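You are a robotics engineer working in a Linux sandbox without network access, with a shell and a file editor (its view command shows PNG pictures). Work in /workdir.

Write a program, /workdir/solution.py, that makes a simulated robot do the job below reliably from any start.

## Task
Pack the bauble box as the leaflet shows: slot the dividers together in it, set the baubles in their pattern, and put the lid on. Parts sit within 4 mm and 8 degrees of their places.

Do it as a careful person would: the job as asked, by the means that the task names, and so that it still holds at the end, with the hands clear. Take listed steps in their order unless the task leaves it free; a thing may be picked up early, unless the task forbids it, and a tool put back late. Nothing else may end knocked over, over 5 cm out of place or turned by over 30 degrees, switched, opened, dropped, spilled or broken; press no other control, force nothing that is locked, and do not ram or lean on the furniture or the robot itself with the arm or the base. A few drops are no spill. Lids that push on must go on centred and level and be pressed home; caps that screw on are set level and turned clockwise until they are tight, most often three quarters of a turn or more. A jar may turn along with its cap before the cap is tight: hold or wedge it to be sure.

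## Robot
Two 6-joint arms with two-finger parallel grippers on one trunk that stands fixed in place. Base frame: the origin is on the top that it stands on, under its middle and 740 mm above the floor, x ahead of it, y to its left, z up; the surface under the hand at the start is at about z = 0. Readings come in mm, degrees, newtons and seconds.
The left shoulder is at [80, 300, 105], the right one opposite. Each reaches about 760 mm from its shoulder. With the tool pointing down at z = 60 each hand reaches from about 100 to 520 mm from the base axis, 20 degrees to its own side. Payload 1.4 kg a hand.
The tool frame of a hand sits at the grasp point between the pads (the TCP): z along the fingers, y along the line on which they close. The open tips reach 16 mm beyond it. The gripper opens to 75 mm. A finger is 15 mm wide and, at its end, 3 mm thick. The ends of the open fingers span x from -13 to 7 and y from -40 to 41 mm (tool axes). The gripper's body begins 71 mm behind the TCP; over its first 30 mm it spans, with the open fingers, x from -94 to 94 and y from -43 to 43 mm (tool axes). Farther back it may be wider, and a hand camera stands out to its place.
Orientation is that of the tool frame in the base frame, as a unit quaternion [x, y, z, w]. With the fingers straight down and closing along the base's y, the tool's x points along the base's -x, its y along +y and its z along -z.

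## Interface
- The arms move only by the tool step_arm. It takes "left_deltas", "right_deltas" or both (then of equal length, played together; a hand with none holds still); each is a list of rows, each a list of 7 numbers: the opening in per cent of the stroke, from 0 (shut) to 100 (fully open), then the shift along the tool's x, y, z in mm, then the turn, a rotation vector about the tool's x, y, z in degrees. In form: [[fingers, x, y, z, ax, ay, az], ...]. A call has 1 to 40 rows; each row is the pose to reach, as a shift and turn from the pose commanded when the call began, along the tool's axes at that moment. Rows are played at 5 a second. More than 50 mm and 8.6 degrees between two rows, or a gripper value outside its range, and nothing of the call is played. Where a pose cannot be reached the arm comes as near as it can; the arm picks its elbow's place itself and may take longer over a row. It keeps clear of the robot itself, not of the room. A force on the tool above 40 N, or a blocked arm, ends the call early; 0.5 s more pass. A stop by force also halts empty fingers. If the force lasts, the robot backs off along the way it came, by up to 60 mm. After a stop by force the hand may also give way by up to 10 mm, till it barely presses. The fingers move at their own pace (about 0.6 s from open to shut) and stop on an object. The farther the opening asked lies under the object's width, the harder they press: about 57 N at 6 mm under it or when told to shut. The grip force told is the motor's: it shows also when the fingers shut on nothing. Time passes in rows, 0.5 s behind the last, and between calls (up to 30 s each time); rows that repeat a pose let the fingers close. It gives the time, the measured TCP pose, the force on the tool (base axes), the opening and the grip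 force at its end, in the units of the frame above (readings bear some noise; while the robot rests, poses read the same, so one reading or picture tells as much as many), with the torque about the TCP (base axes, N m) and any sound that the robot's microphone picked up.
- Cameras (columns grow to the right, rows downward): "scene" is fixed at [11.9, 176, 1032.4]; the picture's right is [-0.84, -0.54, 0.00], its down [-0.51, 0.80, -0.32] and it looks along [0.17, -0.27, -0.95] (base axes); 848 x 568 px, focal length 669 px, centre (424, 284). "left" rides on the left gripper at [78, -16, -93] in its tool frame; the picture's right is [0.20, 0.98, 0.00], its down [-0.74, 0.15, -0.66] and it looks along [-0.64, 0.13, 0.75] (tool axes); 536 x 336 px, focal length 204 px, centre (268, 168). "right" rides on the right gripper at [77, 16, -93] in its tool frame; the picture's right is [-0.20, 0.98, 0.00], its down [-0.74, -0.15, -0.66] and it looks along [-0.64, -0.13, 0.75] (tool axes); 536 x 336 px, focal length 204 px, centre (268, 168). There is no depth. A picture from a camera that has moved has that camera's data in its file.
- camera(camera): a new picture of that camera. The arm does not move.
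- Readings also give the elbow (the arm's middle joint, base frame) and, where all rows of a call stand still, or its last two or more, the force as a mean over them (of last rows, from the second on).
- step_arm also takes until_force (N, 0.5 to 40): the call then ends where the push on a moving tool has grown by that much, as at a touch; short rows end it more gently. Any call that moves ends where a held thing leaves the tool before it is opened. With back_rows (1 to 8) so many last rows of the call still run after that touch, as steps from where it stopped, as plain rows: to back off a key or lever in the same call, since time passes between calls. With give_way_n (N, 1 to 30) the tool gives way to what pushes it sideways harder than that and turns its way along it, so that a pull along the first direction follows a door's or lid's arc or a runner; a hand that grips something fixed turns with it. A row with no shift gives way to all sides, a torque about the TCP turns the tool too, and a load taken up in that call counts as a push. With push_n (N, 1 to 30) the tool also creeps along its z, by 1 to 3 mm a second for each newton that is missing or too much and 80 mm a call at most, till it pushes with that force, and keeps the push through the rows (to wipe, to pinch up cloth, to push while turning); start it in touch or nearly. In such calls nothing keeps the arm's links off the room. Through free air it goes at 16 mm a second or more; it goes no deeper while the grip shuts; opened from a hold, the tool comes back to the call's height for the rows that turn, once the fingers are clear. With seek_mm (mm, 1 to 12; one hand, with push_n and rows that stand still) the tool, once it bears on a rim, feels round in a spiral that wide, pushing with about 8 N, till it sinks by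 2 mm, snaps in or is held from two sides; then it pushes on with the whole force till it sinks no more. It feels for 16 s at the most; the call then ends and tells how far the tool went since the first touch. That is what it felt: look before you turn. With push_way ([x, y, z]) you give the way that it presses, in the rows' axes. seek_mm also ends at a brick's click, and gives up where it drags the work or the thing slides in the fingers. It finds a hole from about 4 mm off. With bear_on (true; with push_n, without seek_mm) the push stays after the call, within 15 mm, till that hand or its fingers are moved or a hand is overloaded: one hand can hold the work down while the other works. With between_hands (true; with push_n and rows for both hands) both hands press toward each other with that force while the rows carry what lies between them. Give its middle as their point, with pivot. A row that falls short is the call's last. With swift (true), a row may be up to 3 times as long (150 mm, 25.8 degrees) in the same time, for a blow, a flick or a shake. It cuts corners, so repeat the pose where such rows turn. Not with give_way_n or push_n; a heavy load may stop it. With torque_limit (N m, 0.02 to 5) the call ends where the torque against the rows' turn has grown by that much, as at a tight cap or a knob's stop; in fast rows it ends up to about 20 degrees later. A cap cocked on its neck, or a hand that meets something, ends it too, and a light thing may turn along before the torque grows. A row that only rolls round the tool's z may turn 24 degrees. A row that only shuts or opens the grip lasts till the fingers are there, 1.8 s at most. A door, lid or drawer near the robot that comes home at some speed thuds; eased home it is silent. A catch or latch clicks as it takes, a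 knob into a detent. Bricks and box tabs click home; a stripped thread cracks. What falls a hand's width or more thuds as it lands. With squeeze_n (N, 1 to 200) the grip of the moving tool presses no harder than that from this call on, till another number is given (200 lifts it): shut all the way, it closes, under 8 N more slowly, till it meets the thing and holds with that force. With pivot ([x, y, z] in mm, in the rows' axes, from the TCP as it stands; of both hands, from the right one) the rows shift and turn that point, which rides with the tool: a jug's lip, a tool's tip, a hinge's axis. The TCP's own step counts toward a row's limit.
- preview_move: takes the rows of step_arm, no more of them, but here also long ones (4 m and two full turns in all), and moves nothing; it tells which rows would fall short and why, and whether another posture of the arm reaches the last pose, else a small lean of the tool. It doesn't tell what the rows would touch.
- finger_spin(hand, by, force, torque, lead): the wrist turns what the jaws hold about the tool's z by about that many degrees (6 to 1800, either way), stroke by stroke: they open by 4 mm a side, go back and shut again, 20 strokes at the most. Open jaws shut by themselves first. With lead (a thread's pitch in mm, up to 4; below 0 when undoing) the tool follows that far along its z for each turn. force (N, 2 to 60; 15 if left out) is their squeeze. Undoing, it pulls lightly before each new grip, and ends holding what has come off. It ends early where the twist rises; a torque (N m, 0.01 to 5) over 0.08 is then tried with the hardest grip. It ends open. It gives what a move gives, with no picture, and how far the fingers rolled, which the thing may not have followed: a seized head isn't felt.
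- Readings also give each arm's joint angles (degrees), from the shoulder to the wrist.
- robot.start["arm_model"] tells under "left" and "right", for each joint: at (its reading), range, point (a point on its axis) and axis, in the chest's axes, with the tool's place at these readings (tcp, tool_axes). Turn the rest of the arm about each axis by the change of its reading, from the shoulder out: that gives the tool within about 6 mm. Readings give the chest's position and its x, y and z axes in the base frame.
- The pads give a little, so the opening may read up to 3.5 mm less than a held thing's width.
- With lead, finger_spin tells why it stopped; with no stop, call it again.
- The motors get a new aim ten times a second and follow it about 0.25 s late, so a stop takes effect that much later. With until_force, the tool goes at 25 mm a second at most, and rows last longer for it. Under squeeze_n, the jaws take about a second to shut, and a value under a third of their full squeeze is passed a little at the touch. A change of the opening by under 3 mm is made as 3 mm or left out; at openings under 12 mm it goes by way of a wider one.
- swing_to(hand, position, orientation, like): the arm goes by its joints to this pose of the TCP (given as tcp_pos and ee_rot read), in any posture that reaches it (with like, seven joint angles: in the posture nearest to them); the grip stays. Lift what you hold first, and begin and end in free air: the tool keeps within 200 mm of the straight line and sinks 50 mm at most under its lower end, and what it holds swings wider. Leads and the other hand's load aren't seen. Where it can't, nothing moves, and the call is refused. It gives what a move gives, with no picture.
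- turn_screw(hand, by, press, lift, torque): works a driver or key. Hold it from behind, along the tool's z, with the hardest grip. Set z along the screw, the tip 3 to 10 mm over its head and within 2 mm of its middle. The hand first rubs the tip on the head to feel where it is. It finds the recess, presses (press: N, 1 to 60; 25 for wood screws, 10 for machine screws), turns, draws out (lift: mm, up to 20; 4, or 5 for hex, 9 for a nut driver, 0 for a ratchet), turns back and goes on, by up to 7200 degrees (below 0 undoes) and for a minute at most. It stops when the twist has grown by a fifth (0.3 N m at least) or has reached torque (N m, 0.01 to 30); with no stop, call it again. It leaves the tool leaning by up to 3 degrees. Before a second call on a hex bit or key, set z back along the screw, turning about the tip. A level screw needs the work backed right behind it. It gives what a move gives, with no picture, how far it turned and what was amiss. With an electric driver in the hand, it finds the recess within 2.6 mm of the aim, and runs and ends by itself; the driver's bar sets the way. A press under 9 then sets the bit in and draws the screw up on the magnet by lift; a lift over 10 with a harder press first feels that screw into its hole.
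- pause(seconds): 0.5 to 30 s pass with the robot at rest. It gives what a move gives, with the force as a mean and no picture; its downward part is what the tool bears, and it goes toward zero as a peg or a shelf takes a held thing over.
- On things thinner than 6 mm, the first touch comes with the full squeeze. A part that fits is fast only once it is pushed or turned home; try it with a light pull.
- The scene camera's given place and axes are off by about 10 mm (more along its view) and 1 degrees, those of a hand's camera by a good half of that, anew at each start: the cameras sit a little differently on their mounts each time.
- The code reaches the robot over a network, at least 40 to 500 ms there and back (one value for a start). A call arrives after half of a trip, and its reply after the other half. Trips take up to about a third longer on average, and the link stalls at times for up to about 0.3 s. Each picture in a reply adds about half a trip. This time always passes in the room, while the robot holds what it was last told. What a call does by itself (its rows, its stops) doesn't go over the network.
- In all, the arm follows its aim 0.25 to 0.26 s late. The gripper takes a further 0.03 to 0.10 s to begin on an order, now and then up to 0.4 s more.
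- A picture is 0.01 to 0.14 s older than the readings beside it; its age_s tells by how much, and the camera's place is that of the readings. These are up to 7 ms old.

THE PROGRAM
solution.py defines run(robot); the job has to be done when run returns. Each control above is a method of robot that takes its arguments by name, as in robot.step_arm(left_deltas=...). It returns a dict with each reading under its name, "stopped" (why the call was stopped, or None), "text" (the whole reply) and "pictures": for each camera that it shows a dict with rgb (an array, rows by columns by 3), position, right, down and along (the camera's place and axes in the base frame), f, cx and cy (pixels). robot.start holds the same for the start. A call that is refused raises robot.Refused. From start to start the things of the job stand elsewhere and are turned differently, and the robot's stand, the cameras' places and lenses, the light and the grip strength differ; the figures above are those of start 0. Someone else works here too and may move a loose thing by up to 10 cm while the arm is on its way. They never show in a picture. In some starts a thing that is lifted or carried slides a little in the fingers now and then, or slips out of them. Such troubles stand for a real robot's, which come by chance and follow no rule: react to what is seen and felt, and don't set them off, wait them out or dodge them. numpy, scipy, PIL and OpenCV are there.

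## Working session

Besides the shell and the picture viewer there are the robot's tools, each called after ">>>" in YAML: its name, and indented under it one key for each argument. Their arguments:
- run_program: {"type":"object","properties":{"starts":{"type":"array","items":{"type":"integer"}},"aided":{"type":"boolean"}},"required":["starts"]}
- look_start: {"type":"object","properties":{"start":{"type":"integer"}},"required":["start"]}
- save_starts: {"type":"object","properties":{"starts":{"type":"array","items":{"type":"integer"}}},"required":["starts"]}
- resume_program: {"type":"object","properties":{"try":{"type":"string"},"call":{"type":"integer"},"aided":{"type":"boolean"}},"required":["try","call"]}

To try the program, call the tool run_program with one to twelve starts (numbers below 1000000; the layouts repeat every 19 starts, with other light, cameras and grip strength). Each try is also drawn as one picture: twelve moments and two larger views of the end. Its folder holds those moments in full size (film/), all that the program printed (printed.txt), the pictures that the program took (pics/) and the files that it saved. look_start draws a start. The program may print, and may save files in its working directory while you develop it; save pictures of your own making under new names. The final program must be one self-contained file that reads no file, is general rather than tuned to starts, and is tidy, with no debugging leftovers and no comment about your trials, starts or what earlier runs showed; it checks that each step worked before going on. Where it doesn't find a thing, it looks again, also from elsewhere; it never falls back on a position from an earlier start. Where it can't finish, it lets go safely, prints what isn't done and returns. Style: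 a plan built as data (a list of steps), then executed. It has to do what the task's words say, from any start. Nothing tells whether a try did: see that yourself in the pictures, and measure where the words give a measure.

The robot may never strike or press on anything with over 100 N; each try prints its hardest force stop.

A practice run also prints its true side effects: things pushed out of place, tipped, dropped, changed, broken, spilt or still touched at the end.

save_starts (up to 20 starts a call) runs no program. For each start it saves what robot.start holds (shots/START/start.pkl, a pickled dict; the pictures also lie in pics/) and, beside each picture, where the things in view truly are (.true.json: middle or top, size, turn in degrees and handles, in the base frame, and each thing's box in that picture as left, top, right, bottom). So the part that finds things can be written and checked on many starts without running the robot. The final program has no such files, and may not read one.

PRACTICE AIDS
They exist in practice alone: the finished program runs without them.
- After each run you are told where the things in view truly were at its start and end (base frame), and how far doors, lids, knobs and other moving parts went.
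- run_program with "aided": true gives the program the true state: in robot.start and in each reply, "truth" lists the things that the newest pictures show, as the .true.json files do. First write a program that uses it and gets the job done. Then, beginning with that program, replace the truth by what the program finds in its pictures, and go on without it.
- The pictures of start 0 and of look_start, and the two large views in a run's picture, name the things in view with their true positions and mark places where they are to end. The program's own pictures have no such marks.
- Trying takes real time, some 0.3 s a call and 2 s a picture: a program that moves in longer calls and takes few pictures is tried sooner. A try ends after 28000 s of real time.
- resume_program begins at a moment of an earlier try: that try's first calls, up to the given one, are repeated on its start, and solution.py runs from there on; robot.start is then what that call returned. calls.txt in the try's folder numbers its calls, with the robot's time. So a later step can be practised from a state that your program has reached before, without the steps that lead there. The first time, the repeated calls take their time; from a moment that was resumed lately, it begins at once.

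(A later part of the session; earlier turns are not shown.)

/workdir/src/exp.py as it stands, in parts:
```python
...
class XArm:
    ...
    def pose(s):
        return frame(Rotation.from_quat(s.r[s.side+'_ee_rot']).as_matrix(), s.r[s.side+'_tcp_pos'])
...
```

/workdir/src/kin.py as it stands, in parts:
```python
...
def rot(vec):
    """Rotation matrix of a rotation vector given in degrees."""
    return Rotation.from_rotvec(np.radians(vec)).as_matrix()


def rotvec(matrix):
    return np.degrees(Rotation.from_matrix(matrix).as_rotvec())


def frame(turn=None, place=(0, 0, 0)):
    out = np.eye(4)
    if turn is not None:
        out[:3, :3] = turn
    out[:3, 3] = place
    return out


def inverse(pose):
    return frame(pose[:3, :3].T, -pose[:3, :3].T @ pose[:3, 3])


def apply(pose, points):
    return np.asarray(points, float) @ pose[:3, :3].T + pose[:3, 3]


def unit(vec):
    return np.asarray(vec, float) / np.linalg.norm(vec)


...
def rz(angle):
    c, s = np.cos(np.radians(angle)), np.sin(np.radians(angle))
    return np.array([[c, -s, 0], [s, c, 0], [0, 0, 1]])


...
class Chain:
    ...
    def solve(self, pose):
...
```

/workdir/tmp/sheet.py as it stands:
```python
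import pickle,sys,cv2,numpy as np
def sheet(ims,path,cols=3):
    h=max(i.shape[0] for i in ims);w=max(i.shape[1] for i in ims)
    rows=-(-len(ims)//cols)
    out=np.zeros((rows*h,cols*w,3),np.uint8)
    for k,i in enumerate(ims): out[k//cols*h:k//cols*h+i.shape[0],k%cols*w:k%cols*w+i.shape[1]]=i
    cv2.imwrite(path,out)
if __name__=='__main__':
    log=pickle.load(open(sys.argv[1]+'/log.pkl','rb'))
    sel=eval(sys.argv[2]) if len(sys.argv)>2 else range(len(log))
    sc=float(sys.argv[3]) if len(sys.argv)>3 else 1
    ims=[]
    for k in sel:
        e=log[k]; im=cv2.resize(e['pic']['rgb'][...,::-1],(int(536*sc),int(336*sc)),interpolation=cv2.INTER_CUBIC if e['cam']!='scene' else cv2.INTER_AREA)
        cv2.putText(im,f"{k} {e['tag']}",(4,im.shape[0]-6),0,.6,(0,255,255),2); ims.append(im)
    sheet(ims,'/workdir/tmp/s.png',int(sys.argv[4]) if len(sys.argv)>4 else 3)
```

View /workdir/tmp/s.png

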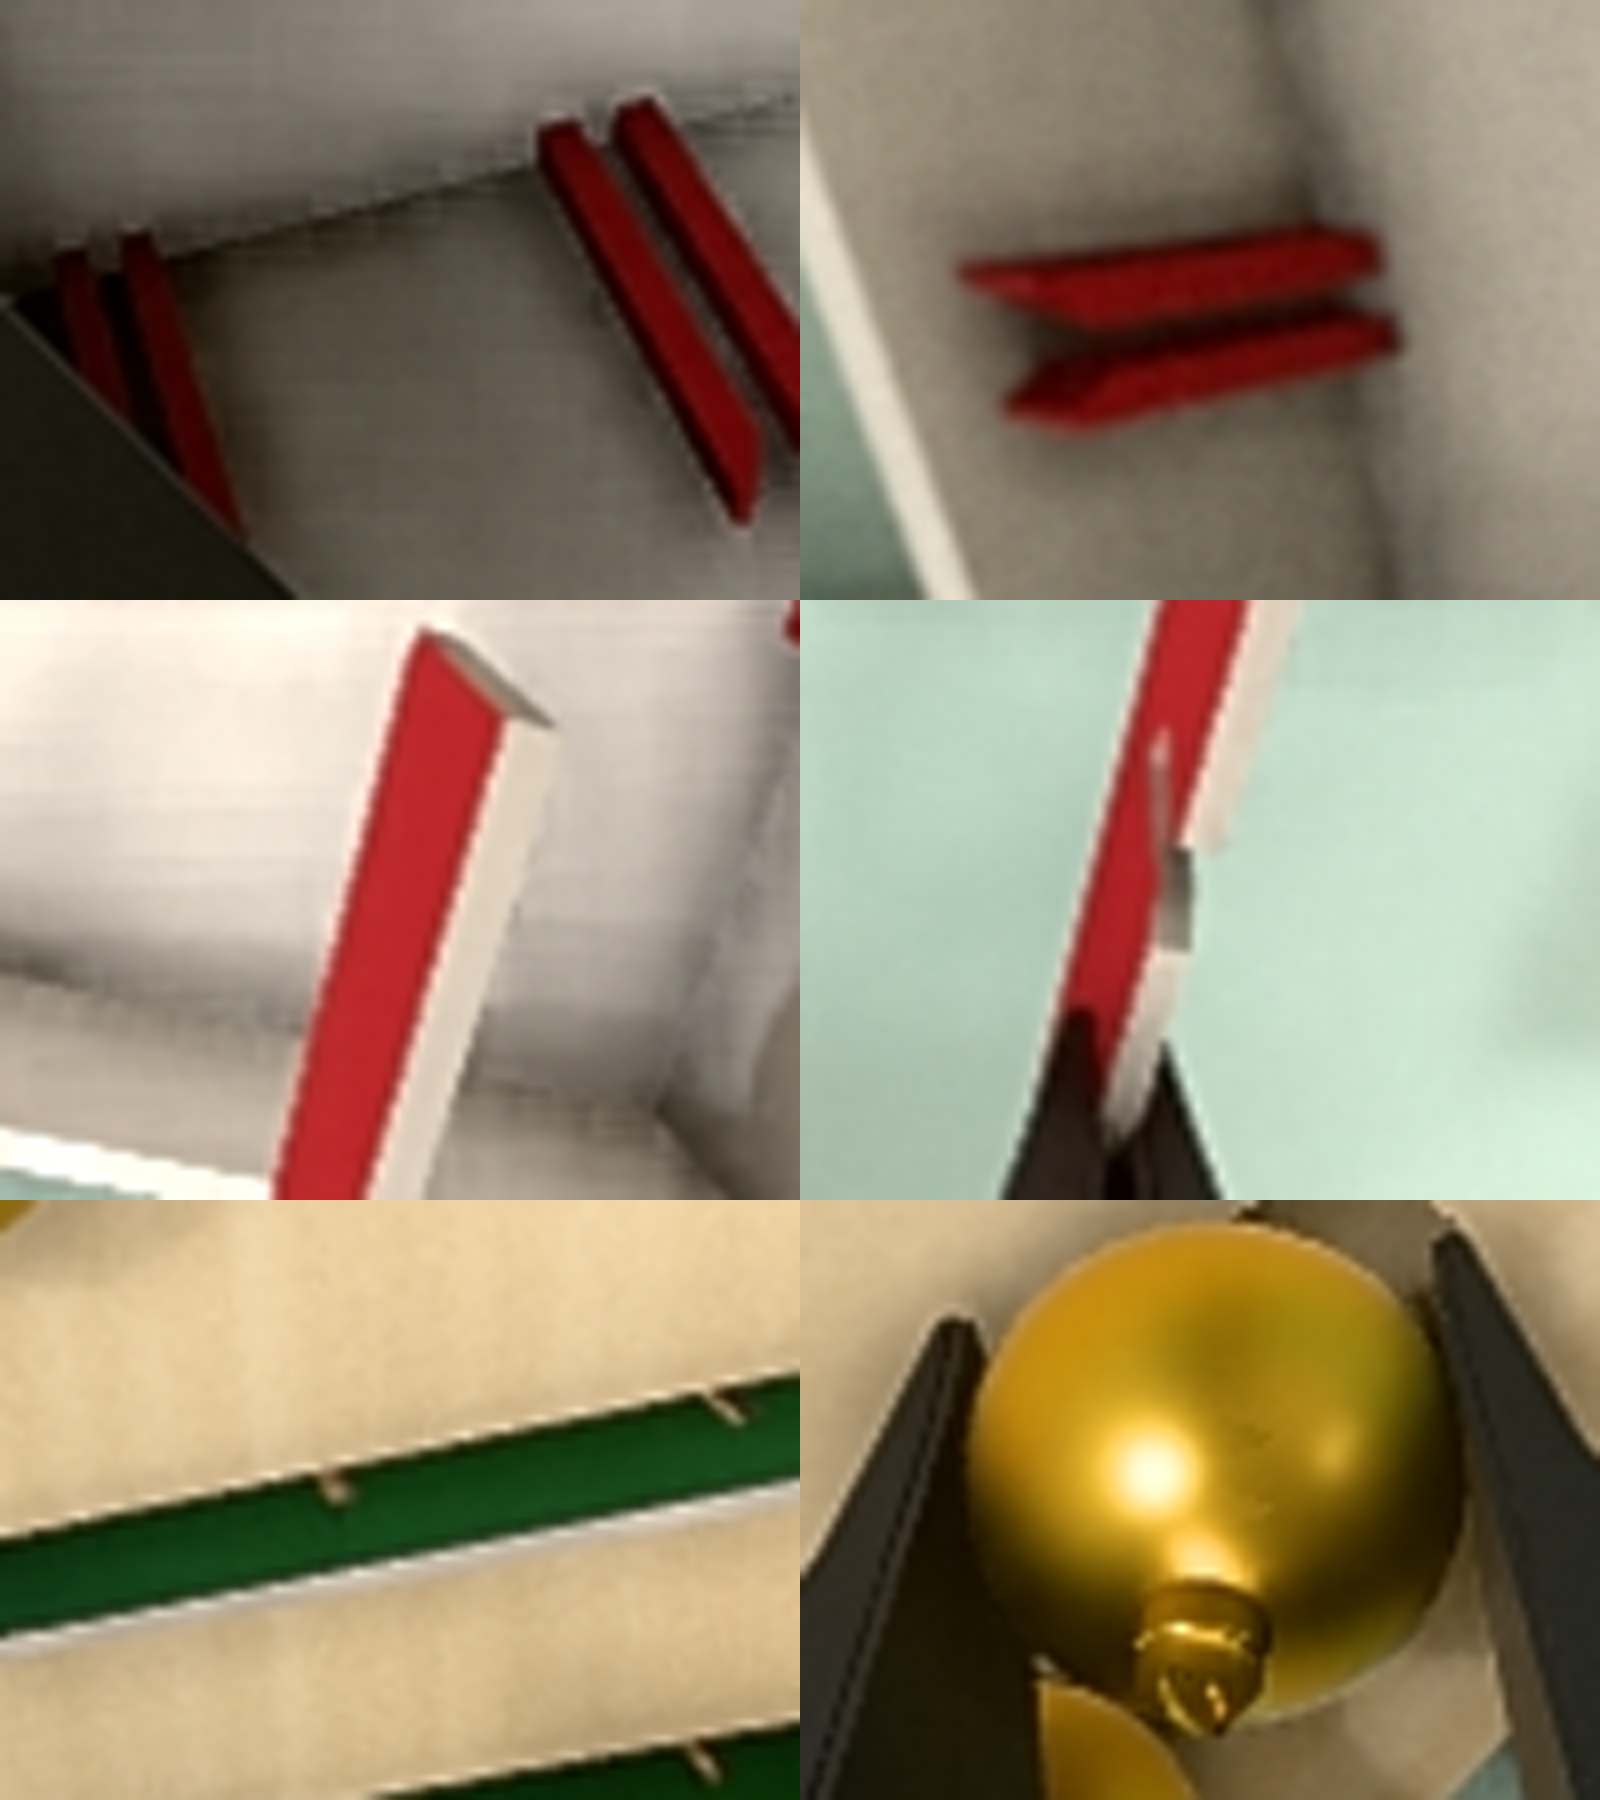

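```bash
cd /workdir; cat > src/view.py <<'E'


class View:
    """One picture, balanced on the table's colour, with its camera."""

    TABLE = np.array([0.80, 1.0, 0.93])

    def __init__(self, picture, balance=None):
        raw = np.asarray(picture["rgb"], np.float32)
        axes = np.column_stack([picture["right"], picture["down"], picture["along"]])
        self.pose = frame(Rotation.from_matrix(axes).as_matrix(), picture["position"])
        self.f = float(picture["f"])
        self.centre = np.array([picture["cx"] - 0.5, picture["cy"] - 0.5])
        self.height, self.width = raw.shape[:2]
        self.balance = self.find_balance(raw) if balance is None else balance
        self.rgb = raw * self.balance.astype(np.float32)
        self.soft = cv2.GaussianBlur(self.rgb, (0, 0), 0.7)
        r, g, b = np.moveaxis(self.soft + 6.0, 2, 0)
        self.warm, self.blue, self.top = np.log(r / g), np.log(b / g), self.soft.max(axis=2)
        self.table = (np.hypot(self.warm + 0.215, self.blue + 0.07) < 0.09) & (self.top > 45)
        self.level = float(np.percentile(g[self.table], 70)) if self.table.sum() > 500 else 180.0

    @classmethod
    def find_balance(cls, raw):
        small = cv2.resize(raw, None, fx=0.25, fy=0.25, interpolation=cv2.INTER_AREA).reshape(-1, 3)
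        small = small[(small[:, 1] > 80) & (small.max(axis=1) < 245)] + 1.0
        tint = np.log(small[:, [0, 2]] / small[:, [1]])
        tint = tint[(tint[:, 0] < -0.03) & (tint[:, 0] + tint[:, 1] < -0.17) & (tint[:, 1] > -0.4)]
        if len(tint) < 100:
            return np.ones(3)
        mode = np.median(tint, axis=0)
        for reach in (0.1, 0.06, 0.04):
            near = np.linalg.norm(tint - mode, axis=1) < reach
            mode = tint[near].mean(axis=0) if near.any() else mode
        return cls.TABLE / np.exp([mode[0], 0.0, mode[1]])

    def pixels(self, points):
        """Pixels of points given in the camera's frame."""
        points = np.asarray(points, float)
        return self.centre + self.f * points[..., :2] / np.maximum(points[..., 2:], 1.0)

    def rays(self, pixels):
        flat = (np.asarray(pixels, float) - self.centre) / self.f
        rays = np.concatenate([flat, np.ones_like(flat[..., :1])], axis=-1)
        return rays / np.linalg.norm(rays, axis=-1, keepdims=True)

    def inside(self, pixels, border=2.0):
        return ((pixels[..., 0] > border) & (pixels[..., 0] < self.width - 1 - border)
                & (pixels[..., 1] > border) & (pixels[..., 1] < self.height - 1 - border))

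    def on_plane(self, pixels, z):
        rays = self.rays(pixels) @ self.pose[:3, :3].T
        return self.pose[:3, 3] + rays * (z - self.pose[2, 3]) / np.minimum(rays[..., 2:], -0.02)


def sample(image, pixels):
    """Bilinear samples of an image at an array of pixels."""
    flat = np.asarray(pixels, np.float32).reshape(-1, 2)
    padded = np.zeros((-(-max(len(flat), 1) // 512) * 512, 2), np.float32)
    padded[:len(flat)] = flat
    out = cv2.remap(image, padded.reshape(-1, 512, 2), None, cv2.INTER_LINEAR, borderMode=cv2.BORDER_REPLICATE)
    return out.reshape((-1,) + image.shape[2:])[:len(flat)].reshape(np.shape(pixels)[:-1] + image.shape[2:])
E
sed -i '1s/^/import cv2\n/' src/kin.py
cat > tmp/lib.py <<'E'
import pickle,json,glob,os,sys
for _f in open('/workdir/src/ORDER').read().split():
    if os.path.exists(f'/workdir/src/{_f}'): exec(compile(open(f'/workdir/src/{_f}').read(),_f,'exec'))
from sheet import sheet
np.set_printoptions(precision=2,suppress=True,linewidth=200)
def start(i): return pickle.load(open(f'/workdir/shots/{i}/start.pkl','rb'))
def truth(i,c='scene'): return json.load(open(f'/workdir/shots/{i}/pics/000_{c}.true.json'))['things']
def loadlog(r): return pickle.load(open(glob.glob(f'/workdir/runs/{r:03d}_*/log.pkl')[0],'rb'))
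def bgr(v,s=1): return cv2.resize(np.clip(v.rgb[...,::-1],0,255).astype(np.uint8),None,fx=s,fy=s,interpolation=cv2.INTER_CUBIC)
def dots(im,px,s=1,col=(0,255,255),r=1):
    for p in np.reshape(px,(-1,2)):
        if abs(p).max()<3000: cv2.circle(im,(int(round(((p[0]+.5)*s-.5)*16)),int(round(((p[1]+.5)*s-.5)*16))),r*16,col,-1,cv2.LINE_AA,4)
def label(im,t): cv2.putText(im,str(t),(4,im.shape[0]-6),0,.55,(0,255,255),2); return im
E
echo "kin.py view.py fit.py box.py parts.py" > src/ORDER
cat > tmp/t1.py <<'E'
from lib import *
ims=[]
for i in range(19):
    s=start(i); row=[]
    for c in ('scene','left','right'):
        v=View(s['pictures'][c]); row.append(f"{v.balance[[0,2]]} {v.level:.0f} {v.table.mean():.2f}")
        if c=='right' : ims.append(label(bgr(v,.75),i))
    print(i,*row,sep=' | ')
sheet(ims+[ims[0]*0],'tmp/s.png',4)
E
python3 tmp/t1.py
```

```text
0 | [0.92 0.98] 202 0.32 | [0.93 0.99] 190 0.36 | [0.92 0.98] 219 0.37
1 | [1.03 0.93] 200 0.35 | [0.9  1.01] 191 0.32 | [0.93 0.98] 203 0.39
2 | [0.93 1.  ] 186 0.38 | [0.91 1.01] 173 0.27 | [0.94 0.99] 212 0.40
3 | [0.9  1.02] 180 0.10 | [0.88 1.05] 153 0.27 | [0.88 1.03] 193 0.36
4 | [0.94 0.98] 187 0.26 | [0.9  1.01] 157 0.23 | [0.94 0.98] 171 0.38
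5 | [0.91 1.02] 190 0.31 | [0.9  1.04] 194 0.35 | [0.91 1.  ] 196 0.37
6 | [0.85 1.05] 198 0.26 | [0.9  1.03] 188 0.24 | [0.91 1.  ] 233 0.43
7 | [0.92 1.04] 196 0.35 | [0.85 1.09] 162 0.31 | [0.9  1.03] 215 0.41
8 | [0.92 1.02] 186 0.32 | [0.9  1.05] 141 0.26 | [0.94 1.  ] 213 0.39
9 | [0.93 0.99] 175 0.35 | [0.94 0.98] 165 0.36 | [0.91 1.  ] 194 0.35
10 | [0.9  1.04] 205 0.37 | [0.87 1.08] 196 0.28 | [0.91 1.03] 234 0.45
11 | [0.88 1.07] 185 0.31 | [0.9  1.07] 179 0.38 | [0.91 1.01] 216 0.38
12 | [0.89 1.03] 203 0.26 | [0.91 1.03] 176 0.34 | [0.95 0.98] 219 0.40
13 | [0.92 0.99] 194 0.60 | [0.91 1.  ] 181 0.22 | [0.87 1.03] 182 0.38
14 | [0.93 0.99] 180 0.24 | [0.91 1.02] 172 0.25 | [0.98 0.96] 192 0.38
15 | [0.91 1.01] 177 0.12 | [0.91 1.04] 191 0.24 | [0.95 0.98] 182 0.39
16 | [0.91 1.02] 183 0.35 | [0.89 1.03] 221 0.31 | [0.9  1.02] 198 0.42
17 | [0.93 0.99] 202 0.28 | [0.92 1.01] 202 0.29 | [0.94 0.98] 194 0.37
18 | [0.95 0.99] 206 0.38 | [0.97 0.97] 179 0.20 | [0.95 0.98] 205 0.45
```

View /workdir/tmp/s.png

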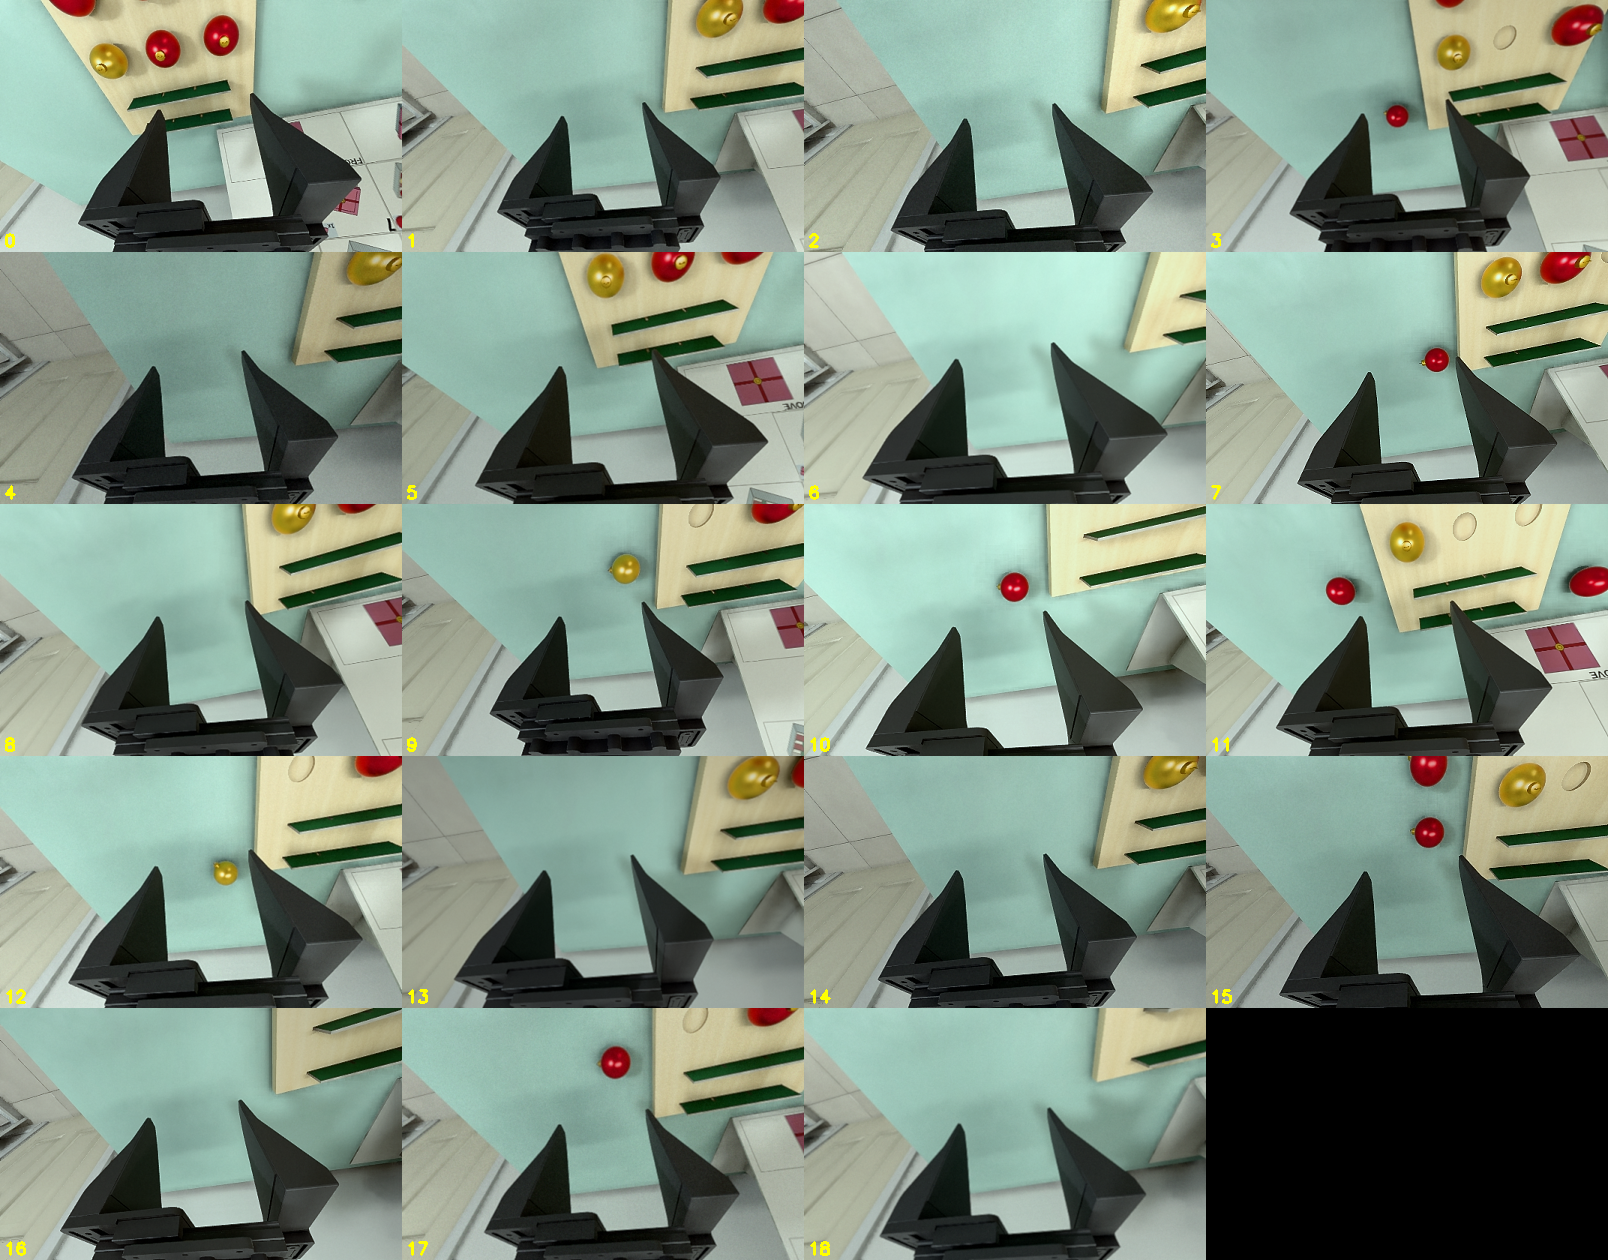

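```bash
cd /workdir; python3 - <<'E'
s=open('src/view.py').read()
s=s.replace("[0.80, 1.0, 0.93]","[0.87, 1.0, 0.93]").replace("self.warm + 0.215, self.blue + 0.07) < 0.09","self.warm + 0.135, self.blue + 0.07) < 0.075")
s=s.replace("""else 180.0
""","""else 180.0
        self.grey = self.rgb @ np.float32([0.4, 0.5, 0.1])
        self.maps = {}

    def shade(self, name):
        \"\"\"How much each pixel looks like the named colour, from 0 to 1.\"\"\"
        if name not in self.maps:
            warm, blue, light = self.warm, self.blue, self.top / self.level
            self.maps[name] = {
                "red": lambda: ramp(warm, 0.55, 0.95) * ramp(blue, -0.9, -0.6),
                "green": lambda: ramp(-warm, 0.25, 0.45) * ramp(-blue, 0.15, 0.35),
                "gold": lambda: ramp(-blue, 0.6, 0.9) * ramp(-warm, -0.9, -0.65) * ramp(warm, -0.25, -0.1),
                "pink": lambda: ramp(warm, 0.2, 0.32) * ramp(-warm, -1.0, -0.8) * ramp(blue, 0.02, 0.1),
                "pale": lambda: ramp(light, 0.55, 0.8) * ramp(blue, -0.26, -0.18) * ramp(warm, -0.11, -0.04)
                * ramp(-warm, -0.3, -0.2),
                "black": lambda: ramp(-light, -0.5, -0.38) * ramp(-np.hypot(warm, blue), -0.55, -0.4),
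            }[name]().astype(np.float32)
        return self.maps[name]
""")
s=s.replace("\n\nclass View:","""

def ramp(value, low, high):
    return np.clip((value - low) / (high - low), 0.0, 1.0)


class View:""",1)
open('src/view.py','w').write(s)
E
cat > src/fit.py <<'E'


class Edge:
    """A straight edge of a model; its colour lies on the side opposite to 'out'."""

    def __init__(self, a, b, out, colour, brighter, weight=1.0):
        self.a, self.b, self.out = np.array(a, float), np.array(b, float), np.array(out, float)
        self.colour, self.brighter, self.weight = colour, brighter, weight


def shadowed(points, eye, blocks):
    """Which points are hidden from the eye by blocks given as (low corner, high corner)."""
    if not len(blocks):
        return np.zeros(len(points), bool)
    blocks = np.asarray(blocks, float)
    way = (points - eye)[:, None, :]
    way = np.where(np.abs(way) < 1e-6, 1e-6, way)
    first, second = (blocks[:, 0] + 0.15 - eye) / way, (blocks[:, 1] - 0.15 - eye) / way
    enter, leave = np.minimum(first, second).max(axis=2), np.maximum(first, second).min(axis=2)
    return ((enter < leave) & (enter < 1.0) & (leave > 0.0)).any(axis=1)


def edge_samples(view, pose, edge, blocks=(), covered=None, spacing=3.0):
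    """Model points along an edge that are in sight, with their pixels and outward normals."""
    ends = apply(pose, [edge.a, edge.b])
    if ends[:, 2].max() < 25.0:
        return None
    length = np.linalg.norm(np.diff(view.pixels(np.c_[ends[:, :2], np.maximum(ends[:, 2], 25.0)]), axis=0))
    count = int(np.clip(length / spacing, 2, 60))
    points = edge.a + np.outer((np.arange(count) + 0.5) / count, edge.b - edge.a)
    seen = apply(pose, points)
    pixels = view.pixels(seen)
    keep = (seen[:, 2] > 25.0) & view.inside(pixels) & ~shadowed(points, inverse(pose)[:3, 3], blocks)
    if covered is not None:
        keep &= sample(covered, pixels) < 0.3
    if keep.sum() < 2 or length < 3.0:
        return None
    points, pixels = points[keep], pixels[keep]
    along = unit(pixels[-1] - pixels[0])
    normal = np.array([-along[1], along[0]])
    outward = view.pixels(apply(pose, points[len(points) // 2] + 0.1 * edge.out)) - pixels[len(points) // 2]
    return points, pixels, normal * (1.0 if normal @ outward > 0 else -1.0)


def edge_response(view, edge, pixels, normal, reach):
    """Strength of the wanted edge at each offset along the normal."""
    offsets = np.arange(-reach - 1.5, reach + 1.51, 0.5)
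    spots = pixels[:, None, :] + offsets[None, :, None] * normal
    along = np.array([normal[1], -normal[0]])
    grey = sum(sample(view.grey, spots + k * along) for k in (-1.0, 0.0, 1.0)) / 3.0
    step = (grey[:, 1:-5] + grey[:, 2:-4] - grey[:, 4:-2] - grey[:, 5:-1]) / (2.0 * view.level)
    step = step * edge.brighter if edge.brighter else np.abs(step)
    shade = sample(view.shade(edge.colour), spots)
    gate = np.maximum(shade[:, :-6], shade[:, 1:-5])
    gate = cv2.dilate(gate, np.ones((1, 3), np.uint8))
    gate = gate * view.inside(spots[:, 3:-3], 1.0)
    return offsets[3:-3], step, gate


def match_edges(view, pose, edges, reach, blocks=(), covered=None, whole=False):
    """Finds the edges in the picture: rows of model point, normal, target offset, weight and edge number."""
    rows, looked = [], np.zeros(len(edges))
    for number, edge in enumerate(edges):
        found = edge_samples(view, pose, edge, blocks, covered)
        if found is None:
            continue
        points, pixels, normal = found
        looked[number] = len(points)
        offsets, step, gate = edge_response(view, edge, pixels, normal, reach)
        score = np.maximum(step, 0.0) * gate
        index = np.arange(len(points))
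        if whole and len(points) >= 6:
            ends = np.arange(0, len(offsets), 2)
            share = np.linalg.norm(pixels - pixels[0], axis=1) / np.linalg.norm(pixels[-1] - pixels[0])
            path = np.rint(ends[:, None, None] * (1 - share) + ends[None, :, None] * share).astype(int)
            total = np.minimum(cv2.dilate(score, np.ones((1, 3), np.uint8)), 0.2)[index, path].sum(axis=2)
            total *= 1.0 - 0.15 * (offsets[ends, None] ** 2 + offsets[None, ends] ** 2) / reach ** 2
            line = path[np.unravel_index(np.argmax(total), total.shape)]
            score = score * (np.abs(np.arange(len(offsets)) - line[:, None]) <= 3)
        best = np.argmax(np.sqrt(score) * (1.0 - 0.5 * (offsets / reach) ** 2), axis=1)
        best = np.clip(best, 1, len(offsets) - 2)
        for _ in range(2):
            best = np.clip(best + np.argmax(step[index[:, None], best[:, None] + [-1, 0, 1]], axis=1) - 1,
                           1, len(offsets) - 2)
        before, peak, after = (step[index, best + k] for k in (-1, 0, 1))
        good = (score[index, best] > 0.03) & (peak >= before) & (peak >= after)
        shift = offsets[best] + 0.25 * (after - before) / np.maximum(2 * peak - before - after, 1e-6)
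        weight = edge.weight * np.minimum(score[index, best] / 0.1, 1.0)
        rows.append(np.c_[points, np.tile(normal, (len(points), 1)), pixels @ normal + shift, weight,
                          np.full(len(points), number)][good])
    return (np.vstack(rows) if rows else np.zeros((0, 8))), looked


def twist(step):
    return frame(rot(step[:3]), step[3:])


def offset_from(prior, pose):
    change = inverse(prior) @ pose
    return np.r_[rotvec(change[:3, :3]), change[:3, 3]]


def misses(view, pose, rows):
    return np.sum(view.pixels(apply(pose, rows[:, :3])) * rows[:, 3:5], axis=1) - rows[:, 5]


def solve_pose(view, pose, rows, prior, spread, scale):
    """Robust least squares for the model's pose in the camera; also gives its covariance."""
    stiff = np.diag(1.0 / np.asarray(spread, float) ** 2)
    total = stiff
    for tolerance in (4 * scale, 2 * scale, scale, scale, scale):
        miss = misses(view, pose, rows)
        seen = apply(pose, rows[:, :3])
        slope = np.c_[rows[:, 3:5], -np.sum(rows[:, 3:5] * seen[:, :2], axis=1) / seen[:, 2]]
        slope = (slope * view.f / seen[:, 2:]) @ pose[:3, :3]
        jacobian = np.c_[np.radians(np.cross(rows[:, :3], slope)), slope]
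        weight = 2.0 * rows[:, 6] / (1.0 + (miss / tolerance) ** 2) ** 2
        total = jacobian.T @ (jacobian * weight[:, None]) + stiff
        pose = pose @ twist(-np.linalg.solve(total, jacobian.T @ (weight * miss) + stiff @ offset_from(prior, pose)))
    return pose, np.linalg.inv(total)


class Fit:
    """A model's pose in a camera, and how well the picture bears it out."""

    def __init__(self, view, pose, edges, spread, reaches, covered=None, blocks=(), prior=None):
        prior = pose if prior is None else prior
        for reach in reaches:
            wanted = edges(pose) if callable(edges) else edges
            rows, looked = match_edges(view, pose, wanted, reach, blocks, covered, whole=reach > 3)
            pose, self.covariance = solve_pose(view, pose, rows, prior, spread, 0.5 + 0.12 * reach)
        self.view, self.pose, self.rows, self.looked = view, pose, rows, looked
        self.good = np.abs(misses(view, pose, rows)) < 0.9
        self.hits = np.bincount(rows[self.good, 7].astype(int), minlength=len(looked))
        self.support = self.hits.sum() / max(looked.sum(), 1.0)
        self.place = view.pose @ pose
E
cat > src/box.py <<'E'


BOX_HALF, BOX_INNER, BOX_HEIGHT, BOX_FLOOR = 72.0, 69.0, 54.0, 3.0
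LANE = 23.5
RIB_IN, RIB_OUT, RIB_DEPTH, RIB_TOP, RIB_SHOULDER = 2.0, 5.0, 4.0, 43.0, 37.0


def rim_edges():
    edges = []
    for turn in (0, 90, 180, 270):
        for half, out in ((BOX_HALF, 1), (BOX_INNER, -1)):
            a, b, way = np.array([[half, -66, BOX_HEIGHT], [half, 66, BOX_HEIGHT], [out, 0, 0]]) @ rz(turn).T
            edges.append(Edge(a, b, way, "pale", 1))
    return edges


def rib_edges(eye):
    """The outer outlines of the four guides, as seen from the eye."""
    edges = []
    for wall in (-1, 1):
        for lane in (-LANE, LANE):
            for side in (-1, 1):
                y = lane + side * RIB_OUT
                x = wall * (BOX_INNER if (eye[1] - y) * side > 0 else BOX_INNER - RIB_DEPTH)
                edges.append(Edge([x, y, BOX_FLOOR + 3], [x, y, RIB_TOP - 3], [0, side, 0], "red", -1, 0.5))
    return edges


def wall_blocks():
    blocks = []
    for side in (-1, 1):
        low, high = sorted((side * BOX_INNER, side * BOX_HALF))
        blocks += [[[low, -BOX_HALF, 0], [high, BOX_HALF, BOX_HEIGHT]],
                   [[-BOX_HALF, low, 0], [BOX_HALF, high, BOX_HEIGHT]]]
    return blocks
E
cat > tmp/t2.py <<'E'
from lib import *
out=[];ims=[]
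for run,ks in ((5,list(range(0,27))+list(range(29,50))+[55,56,58]),(4,[3,4,6,15])):
  log=loadlog(run)
  for k in ks:
    e=log[k]; v=View(e['pic']); b=[t for t in e['truth'] if t['name']=='bauble box'][0]
    W=frame(rz(b['yaw']),[*b['centre'][:2],0])
    cov=cv2.dilate(v.shade('black'),np.ones((5,5),np.uint8))
    F=Fit(v,inverse(v.pose)@W,rim_edges(),[8,8,8,20,20,20],[24,10,3,2],cov)
    cam=W@inverse(F.pose)
    q=np.delete(e['reading'][e['cam']+'_joint angles'],2)
    m=misses(v,F.pose,F.rows)
    print(run,k,e['cam'][0],q.round(0),'sup %.2f rms %.2f'%(F.support,m[F.good].std()),'drot',rotvec(cam[:3,:3]@v.pose[:3,:3].T).round(1),'dpos',(cam[:3,3]-v.pose[:3,3]).round(1))
    out.append((run,k,F.pose,W))
    if k in (4,22,26,40,56,15):
        im=bgr(v,1.5); dots(im,v.pixels(apply(F.pose,F.rows[F.good,:3])),1.5)
        for ed in rib_edges(inverse(F.pose)[:3,3]): dots(im,v.pixels(apply(F.pose,np.linspace(ed.a,ed.b,6))),1.5,(255,0,0))
        ims.append(label(im,k))
pickle.dump(out,open('tmp/boxfits.pkl','wb'))
sheet(ims[:6],'tmp/s.png',2)
E
python3 tmp/t2.py
```

```text
5 0 l [52. 15. 82. 74. 93. 21.] sup 0.89 rms 0.16 drot [ 1.2  1.  -1.4] dpos [-6.7 14.   3.6]
5 1 l [52. 15. 82. 74. 93. 21.] sup 0.92 rms 0.16 drot [ 1.4  0.9 -1.3] dpos [-7.  13.4  3.8]
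5 2 l [  56.   13.   92.   75.   90. -106.] sup 1.00 rms 0.18 drot [ 1.1  0.3 -1.1] dpos [16.2 -1.   2.7]
5 3 l [ 56.  13.  91.  75.  90. -87.] sup 1.00 rms 0.15 drot [ 1.1  0.4 -1.2] dpos [16.2  3.8  3.9]
5 4 l [ 56.  15.  88.  76.  90. -58.] sup 0.98 rms 0.17 drot [ 1.2  0.5 -1.4] dpos [13.   8.9  5.3]
5 5 l [ 55.  16.  87.  76.  90. -29.] sup 0.99 rms 0.17 drot [ 1.   0.6 -1.5] dpos [ 6.5 13.9  5.7]
5 6 l [53. 17. 86. 77. 90. -0.] sup 0.99 rms 0.20 drot [ 1.   0.9 -1.4] dpos [-0.4 14.2  6.1]
5 7 l [52. 17. 86. 77. 90. 28.] sup 0.95 rms 0.15 drot [ 0.8  0.9 -1.5] dpos [-7.5 12.1  6. ]
5 8 l [50. 16. 88. 77. 90. 57.] sup 0.92 rms 0.18 drot [ 0.4  1.2 -1.5] dpos [-11.4   6.4   5.6]
5 9 l [50. 14. 90. 76. 90. 86.] sup 0.93 rms 0.19 drot [ 0.5  0.6 -1.5] dpos [-13.8  -1.    3.1]
5 10 l [ 50.  13.  92.  76.  90. 107.] sup 0.97 rms 0.17 drot [ 0.4  0.5 -1.4] dpos [-12.1  -5.6   2.7]
5 11 l [50. 15. 89. 76. 90. 58.] sup 0.93 rms 0.18 drot [ 0.3  1.1 -1.2] dpos [-10.4   6.8   5.3]
5 12 l [52. 17. 86. 77. 90.  0.] sup 0.99 rms 0.19 drot [ 1.   0.8 -1.1] dpos [ 0.2 14.8  6. ]
5 13 l [ 55.  16.  88.  77.  90. -57.] sup 0.99 rms 0.17 drot [ 1.2  0.7 -1.1] dpos [13.5 10.3  5.1]
5 14 l [ 50.  13.  90.  75.  76. -82.] sup 0.99 rms 0.21 drot [ 1.   0.2 -1.5] dpos [15.4  6.1  0.9]
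5 15 l [ 62.  17.  89.  77.  99. -71.] sup 1.00 rms 0.12 drot [ 1.3  0.6 -1.1] dpos [15.7  4.3  5.8]
5 16 l [ 60.   5. 102.  62.  94. -73.] sup 0.99 rms 0.17 drot [ 1.6  0.4 -1.4] dpos [14.   5.8  5.2]
5 17 l [ 53.   5. 100.  61.  90.  -0.] sup 0.99 rms 0.23 drot [ 1.6  0.7 -1.5] dpos [-1.5 16.4  3.3]
5 18 l [ 58.  20.  83.  78. 101.   5.] sup 0.97 rms 0.17 drot [ 1.1  1.2 -1. ] dpos [-0.3 14.5  7. ]
5 19 l [48. 20. 82. 78. 79. -5.] sup 0.98 rms 0.19 drot [ 0.6  0.5 -1.5] dpos [ 0.7 15.   3.8]
5 20 l [ 55.  13.  91.  75. 104.  82.] sup 0.97 rms 0.23 drot [ 0.8  1.2 -1.1] dpos [-13.2   1.9   0.8]
5 21 l [44. 17. 88. 78. 81. 71.] sup 1.00 rms 0.17 drot [ 0.   0.4 -1.3] dpos [-12.1   1.3   6.4]
5 22 l [ 46.   5. 102.  62.  86.  73.] sup 0.96 rms 0.18 drot [ 0.8  0.4 -1.3] dpos [-13.3   2.7   1.8]
5 23 l [ 57.  17.  92.  70.  90. -48.] sup 0.93 rms 0.22 drot [ 1.1  0.5 -1.7] dpos [14.2 12.   5.3]
5 24 l [ 58.  21.  92.  70.  93. -47.] sup 0.93 rms 0.22 drot [-0.1 -0.5 -0.9] dpos [ 6.  14.2  3.2]
5 25 l [50. 20. 90. 70. 90. 34.] sup 0.99 rms 0.13 drot [ 0.7  0.9 -2.1] dpos [-7.4 11.6  5.7]
5 26 l [49. 23. 89. 72. 88. 34.] sup 0.98 rms 0.12 drot [ 0.4  0.9 -2. ] dpos [-6.4 11.3  6.6]
5 29 r [ 56.  26.  77.  77.  90. 107.] sup 1.00 rms 0.13 drot [-3.5  1.7 -1.2] dpos [13.1 -8.2 -7.1]
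5 30 r [56. 26. 75. 78. 90. 88.] sup 0.99 rms 0.11 drot [-3.5  1.7 -1.5] dpos [14.1 -6.5 -4.1]
5 31 r [57. 28. 72. 79. 90. 58.] sup 1.00 rms 0.12 drot [-3.4  1.2 -1.4] dpos [12.7 -5.  -0.3]
5 32 r [57. 30. 69. 80. 90. 29.] sup 0.92 rms 0.16 drot [-0.8  2.3 -0.3] dpos [ 23.5  -6.4 -13.8]
5 33 r [59. 31. 68. 81. 90.  0.] sup 1.00 rms 0.09 drot [-4.   1.  -1.6] dpos [ 9.2 -2.9  5. ]
5 34 r [ 60.  31.  68.  81.  90. -28.] sup 0.98 rms 0.16 drot [-4.   0.8 -1.6] dpos [ 6.9 -4.6  5.4]
5 35 r [ 61.  30.  71.  80.  90. -57.] sup 0.98 rms 0.14 drot [-4.2  0.8 -1.6] dpos [ 5.6 -6.9  3.9]
5 36 r [ 62.  28.  75.  79.  90. -87.] sup 0.98 rms 0.16 drot [-3.9  0.8 -1.5] dpos [  5.6 -10.    0.7]
5 37 r [  62.   26.   76.   79.   90. -107.] sup 0.98 rms 0.19 drot [-3.9  0.8 -1.5] dpos [  6.2 -11.7  -2.2]
5 38 r [ 61.  29.  72.  79.  90. -58.] sup 0.98 rms 0.13 drot [-3.9  0.6 -1.2] dpos [ 4.9 -6.   4.4]
5 39 r [59. 31. 68. 80. 90. -1.] sup 1.00 rms 0.10 drot [-4.   1.  -1.1] dpos [ 7.6 -2.3  5.4]
5 40 r [57. 30. 71. 80. 90. 57.] sup 0.99 rms 0.14 drot [-3.6  1.3 -0.9] dpos [11.  -4.6 -0.4]
5 41 r [ 61.  26.  73.  79. 104.  81.] sup 0.99 rms 0.10 drot [-3.2  0.9 -1.1] dpos [12.  -9.3 -2.1]
5 42 r [51. 30. 69. 83. 81. 72.] sup 0.99 rms 0.14 drot [-3.6  1.8 -1.2] dpos [13.4 -3.6 -3. ]
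5 43 r [53. 17. 87. 64. 87. 75.] sup 1.00 rms 0.11 drot [-3.6  2.  -1.4] dpos [13.5 -6.7 -3.8]
5 44 r [59. 18. 84. 64. 90.  0.] sup 1.00 rms 0.10 drot [-4.1  1.5 -1.7] dpos [ 6.9 -5.5  4.2]
5 45 r [55. 35. 61. 85. 78. -4.] sup 1.00 rms 0.10 drot [-4.2  1.2 -1.2] dpos [ 7.8 -1.6  6.3]
5 46 r [ 64.  36.  60.  86. 102.   4.] sup 1.00 rms 0.09 drot [-4.3  0.9 -1.5] dpos [ 7.9 -4.   7.6]
5 47 r [ 57.  27.  72.  80.  75. -82.] sup 0.94 rms 0.19 drot [-3.9  0.9 -1.2] dpos [ 2.5 -9.9  2.5]
5 48 r [ 67.  31.  69.  84.  99. -72.] sup 1.00 rms 0.12 drot [-3.6  0.2 -1.3] dpos [ 6.3 -7.6  2.1]
5 49 r [ 65.  18.  86.  65.  94. -74.] sup 0.99 rms 0.15 drot [-4.1  0.7 -1.2] dpos [ 4.  -7.9  0.1]
5 55 r [61. 19. 87. 64. 90. -0.] sup 0.84 rms 0.09 drot [-4.2  1.2 -1.4] dpos [ 7.6 -5.2  4.7]
5 56 r [62. 21. 99. 49. 90. -0.] sup 0.61 rms 0.11 drot [-5.3  0.9 -1.9] dpos [ 4.9 -5.   7.9]
5 58 r [62. 19. 88. 64. 90. -0.] sup 0.96 rms 0.12 drot [-4.2  1.1 -0.9] dpos [ 7.8 -5.2  4.3]
4 3 l [ 48.   2.  99.  79.  90. -74.] sup 1.00 rms 0.13 drot [ 2.5 -3.1 -0.1] dpos [-5.4 -9.9  1. ]
4 4 l [ 48.   2. 108.  70.  90. -74.] sup 1.00 rms 0.15 drot [ 2.5 -3.2 -0. ] dpos [-5.4 -9.3  1.3]
4 6 l [ 30.   0. 106.  74.  90.  87.] sup 0.99 rms 0.16 drot [ 2.  -2.8 -0.5] dpos [  0.    0.2 -11.2]
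4 15 l [ 48.   2. 105.  73.  90. -74.] sup 1.00 rms 0.16 drot [ 2.6 -3.2 -0.1] dpos [-5.4 -9.8  1.1]
```

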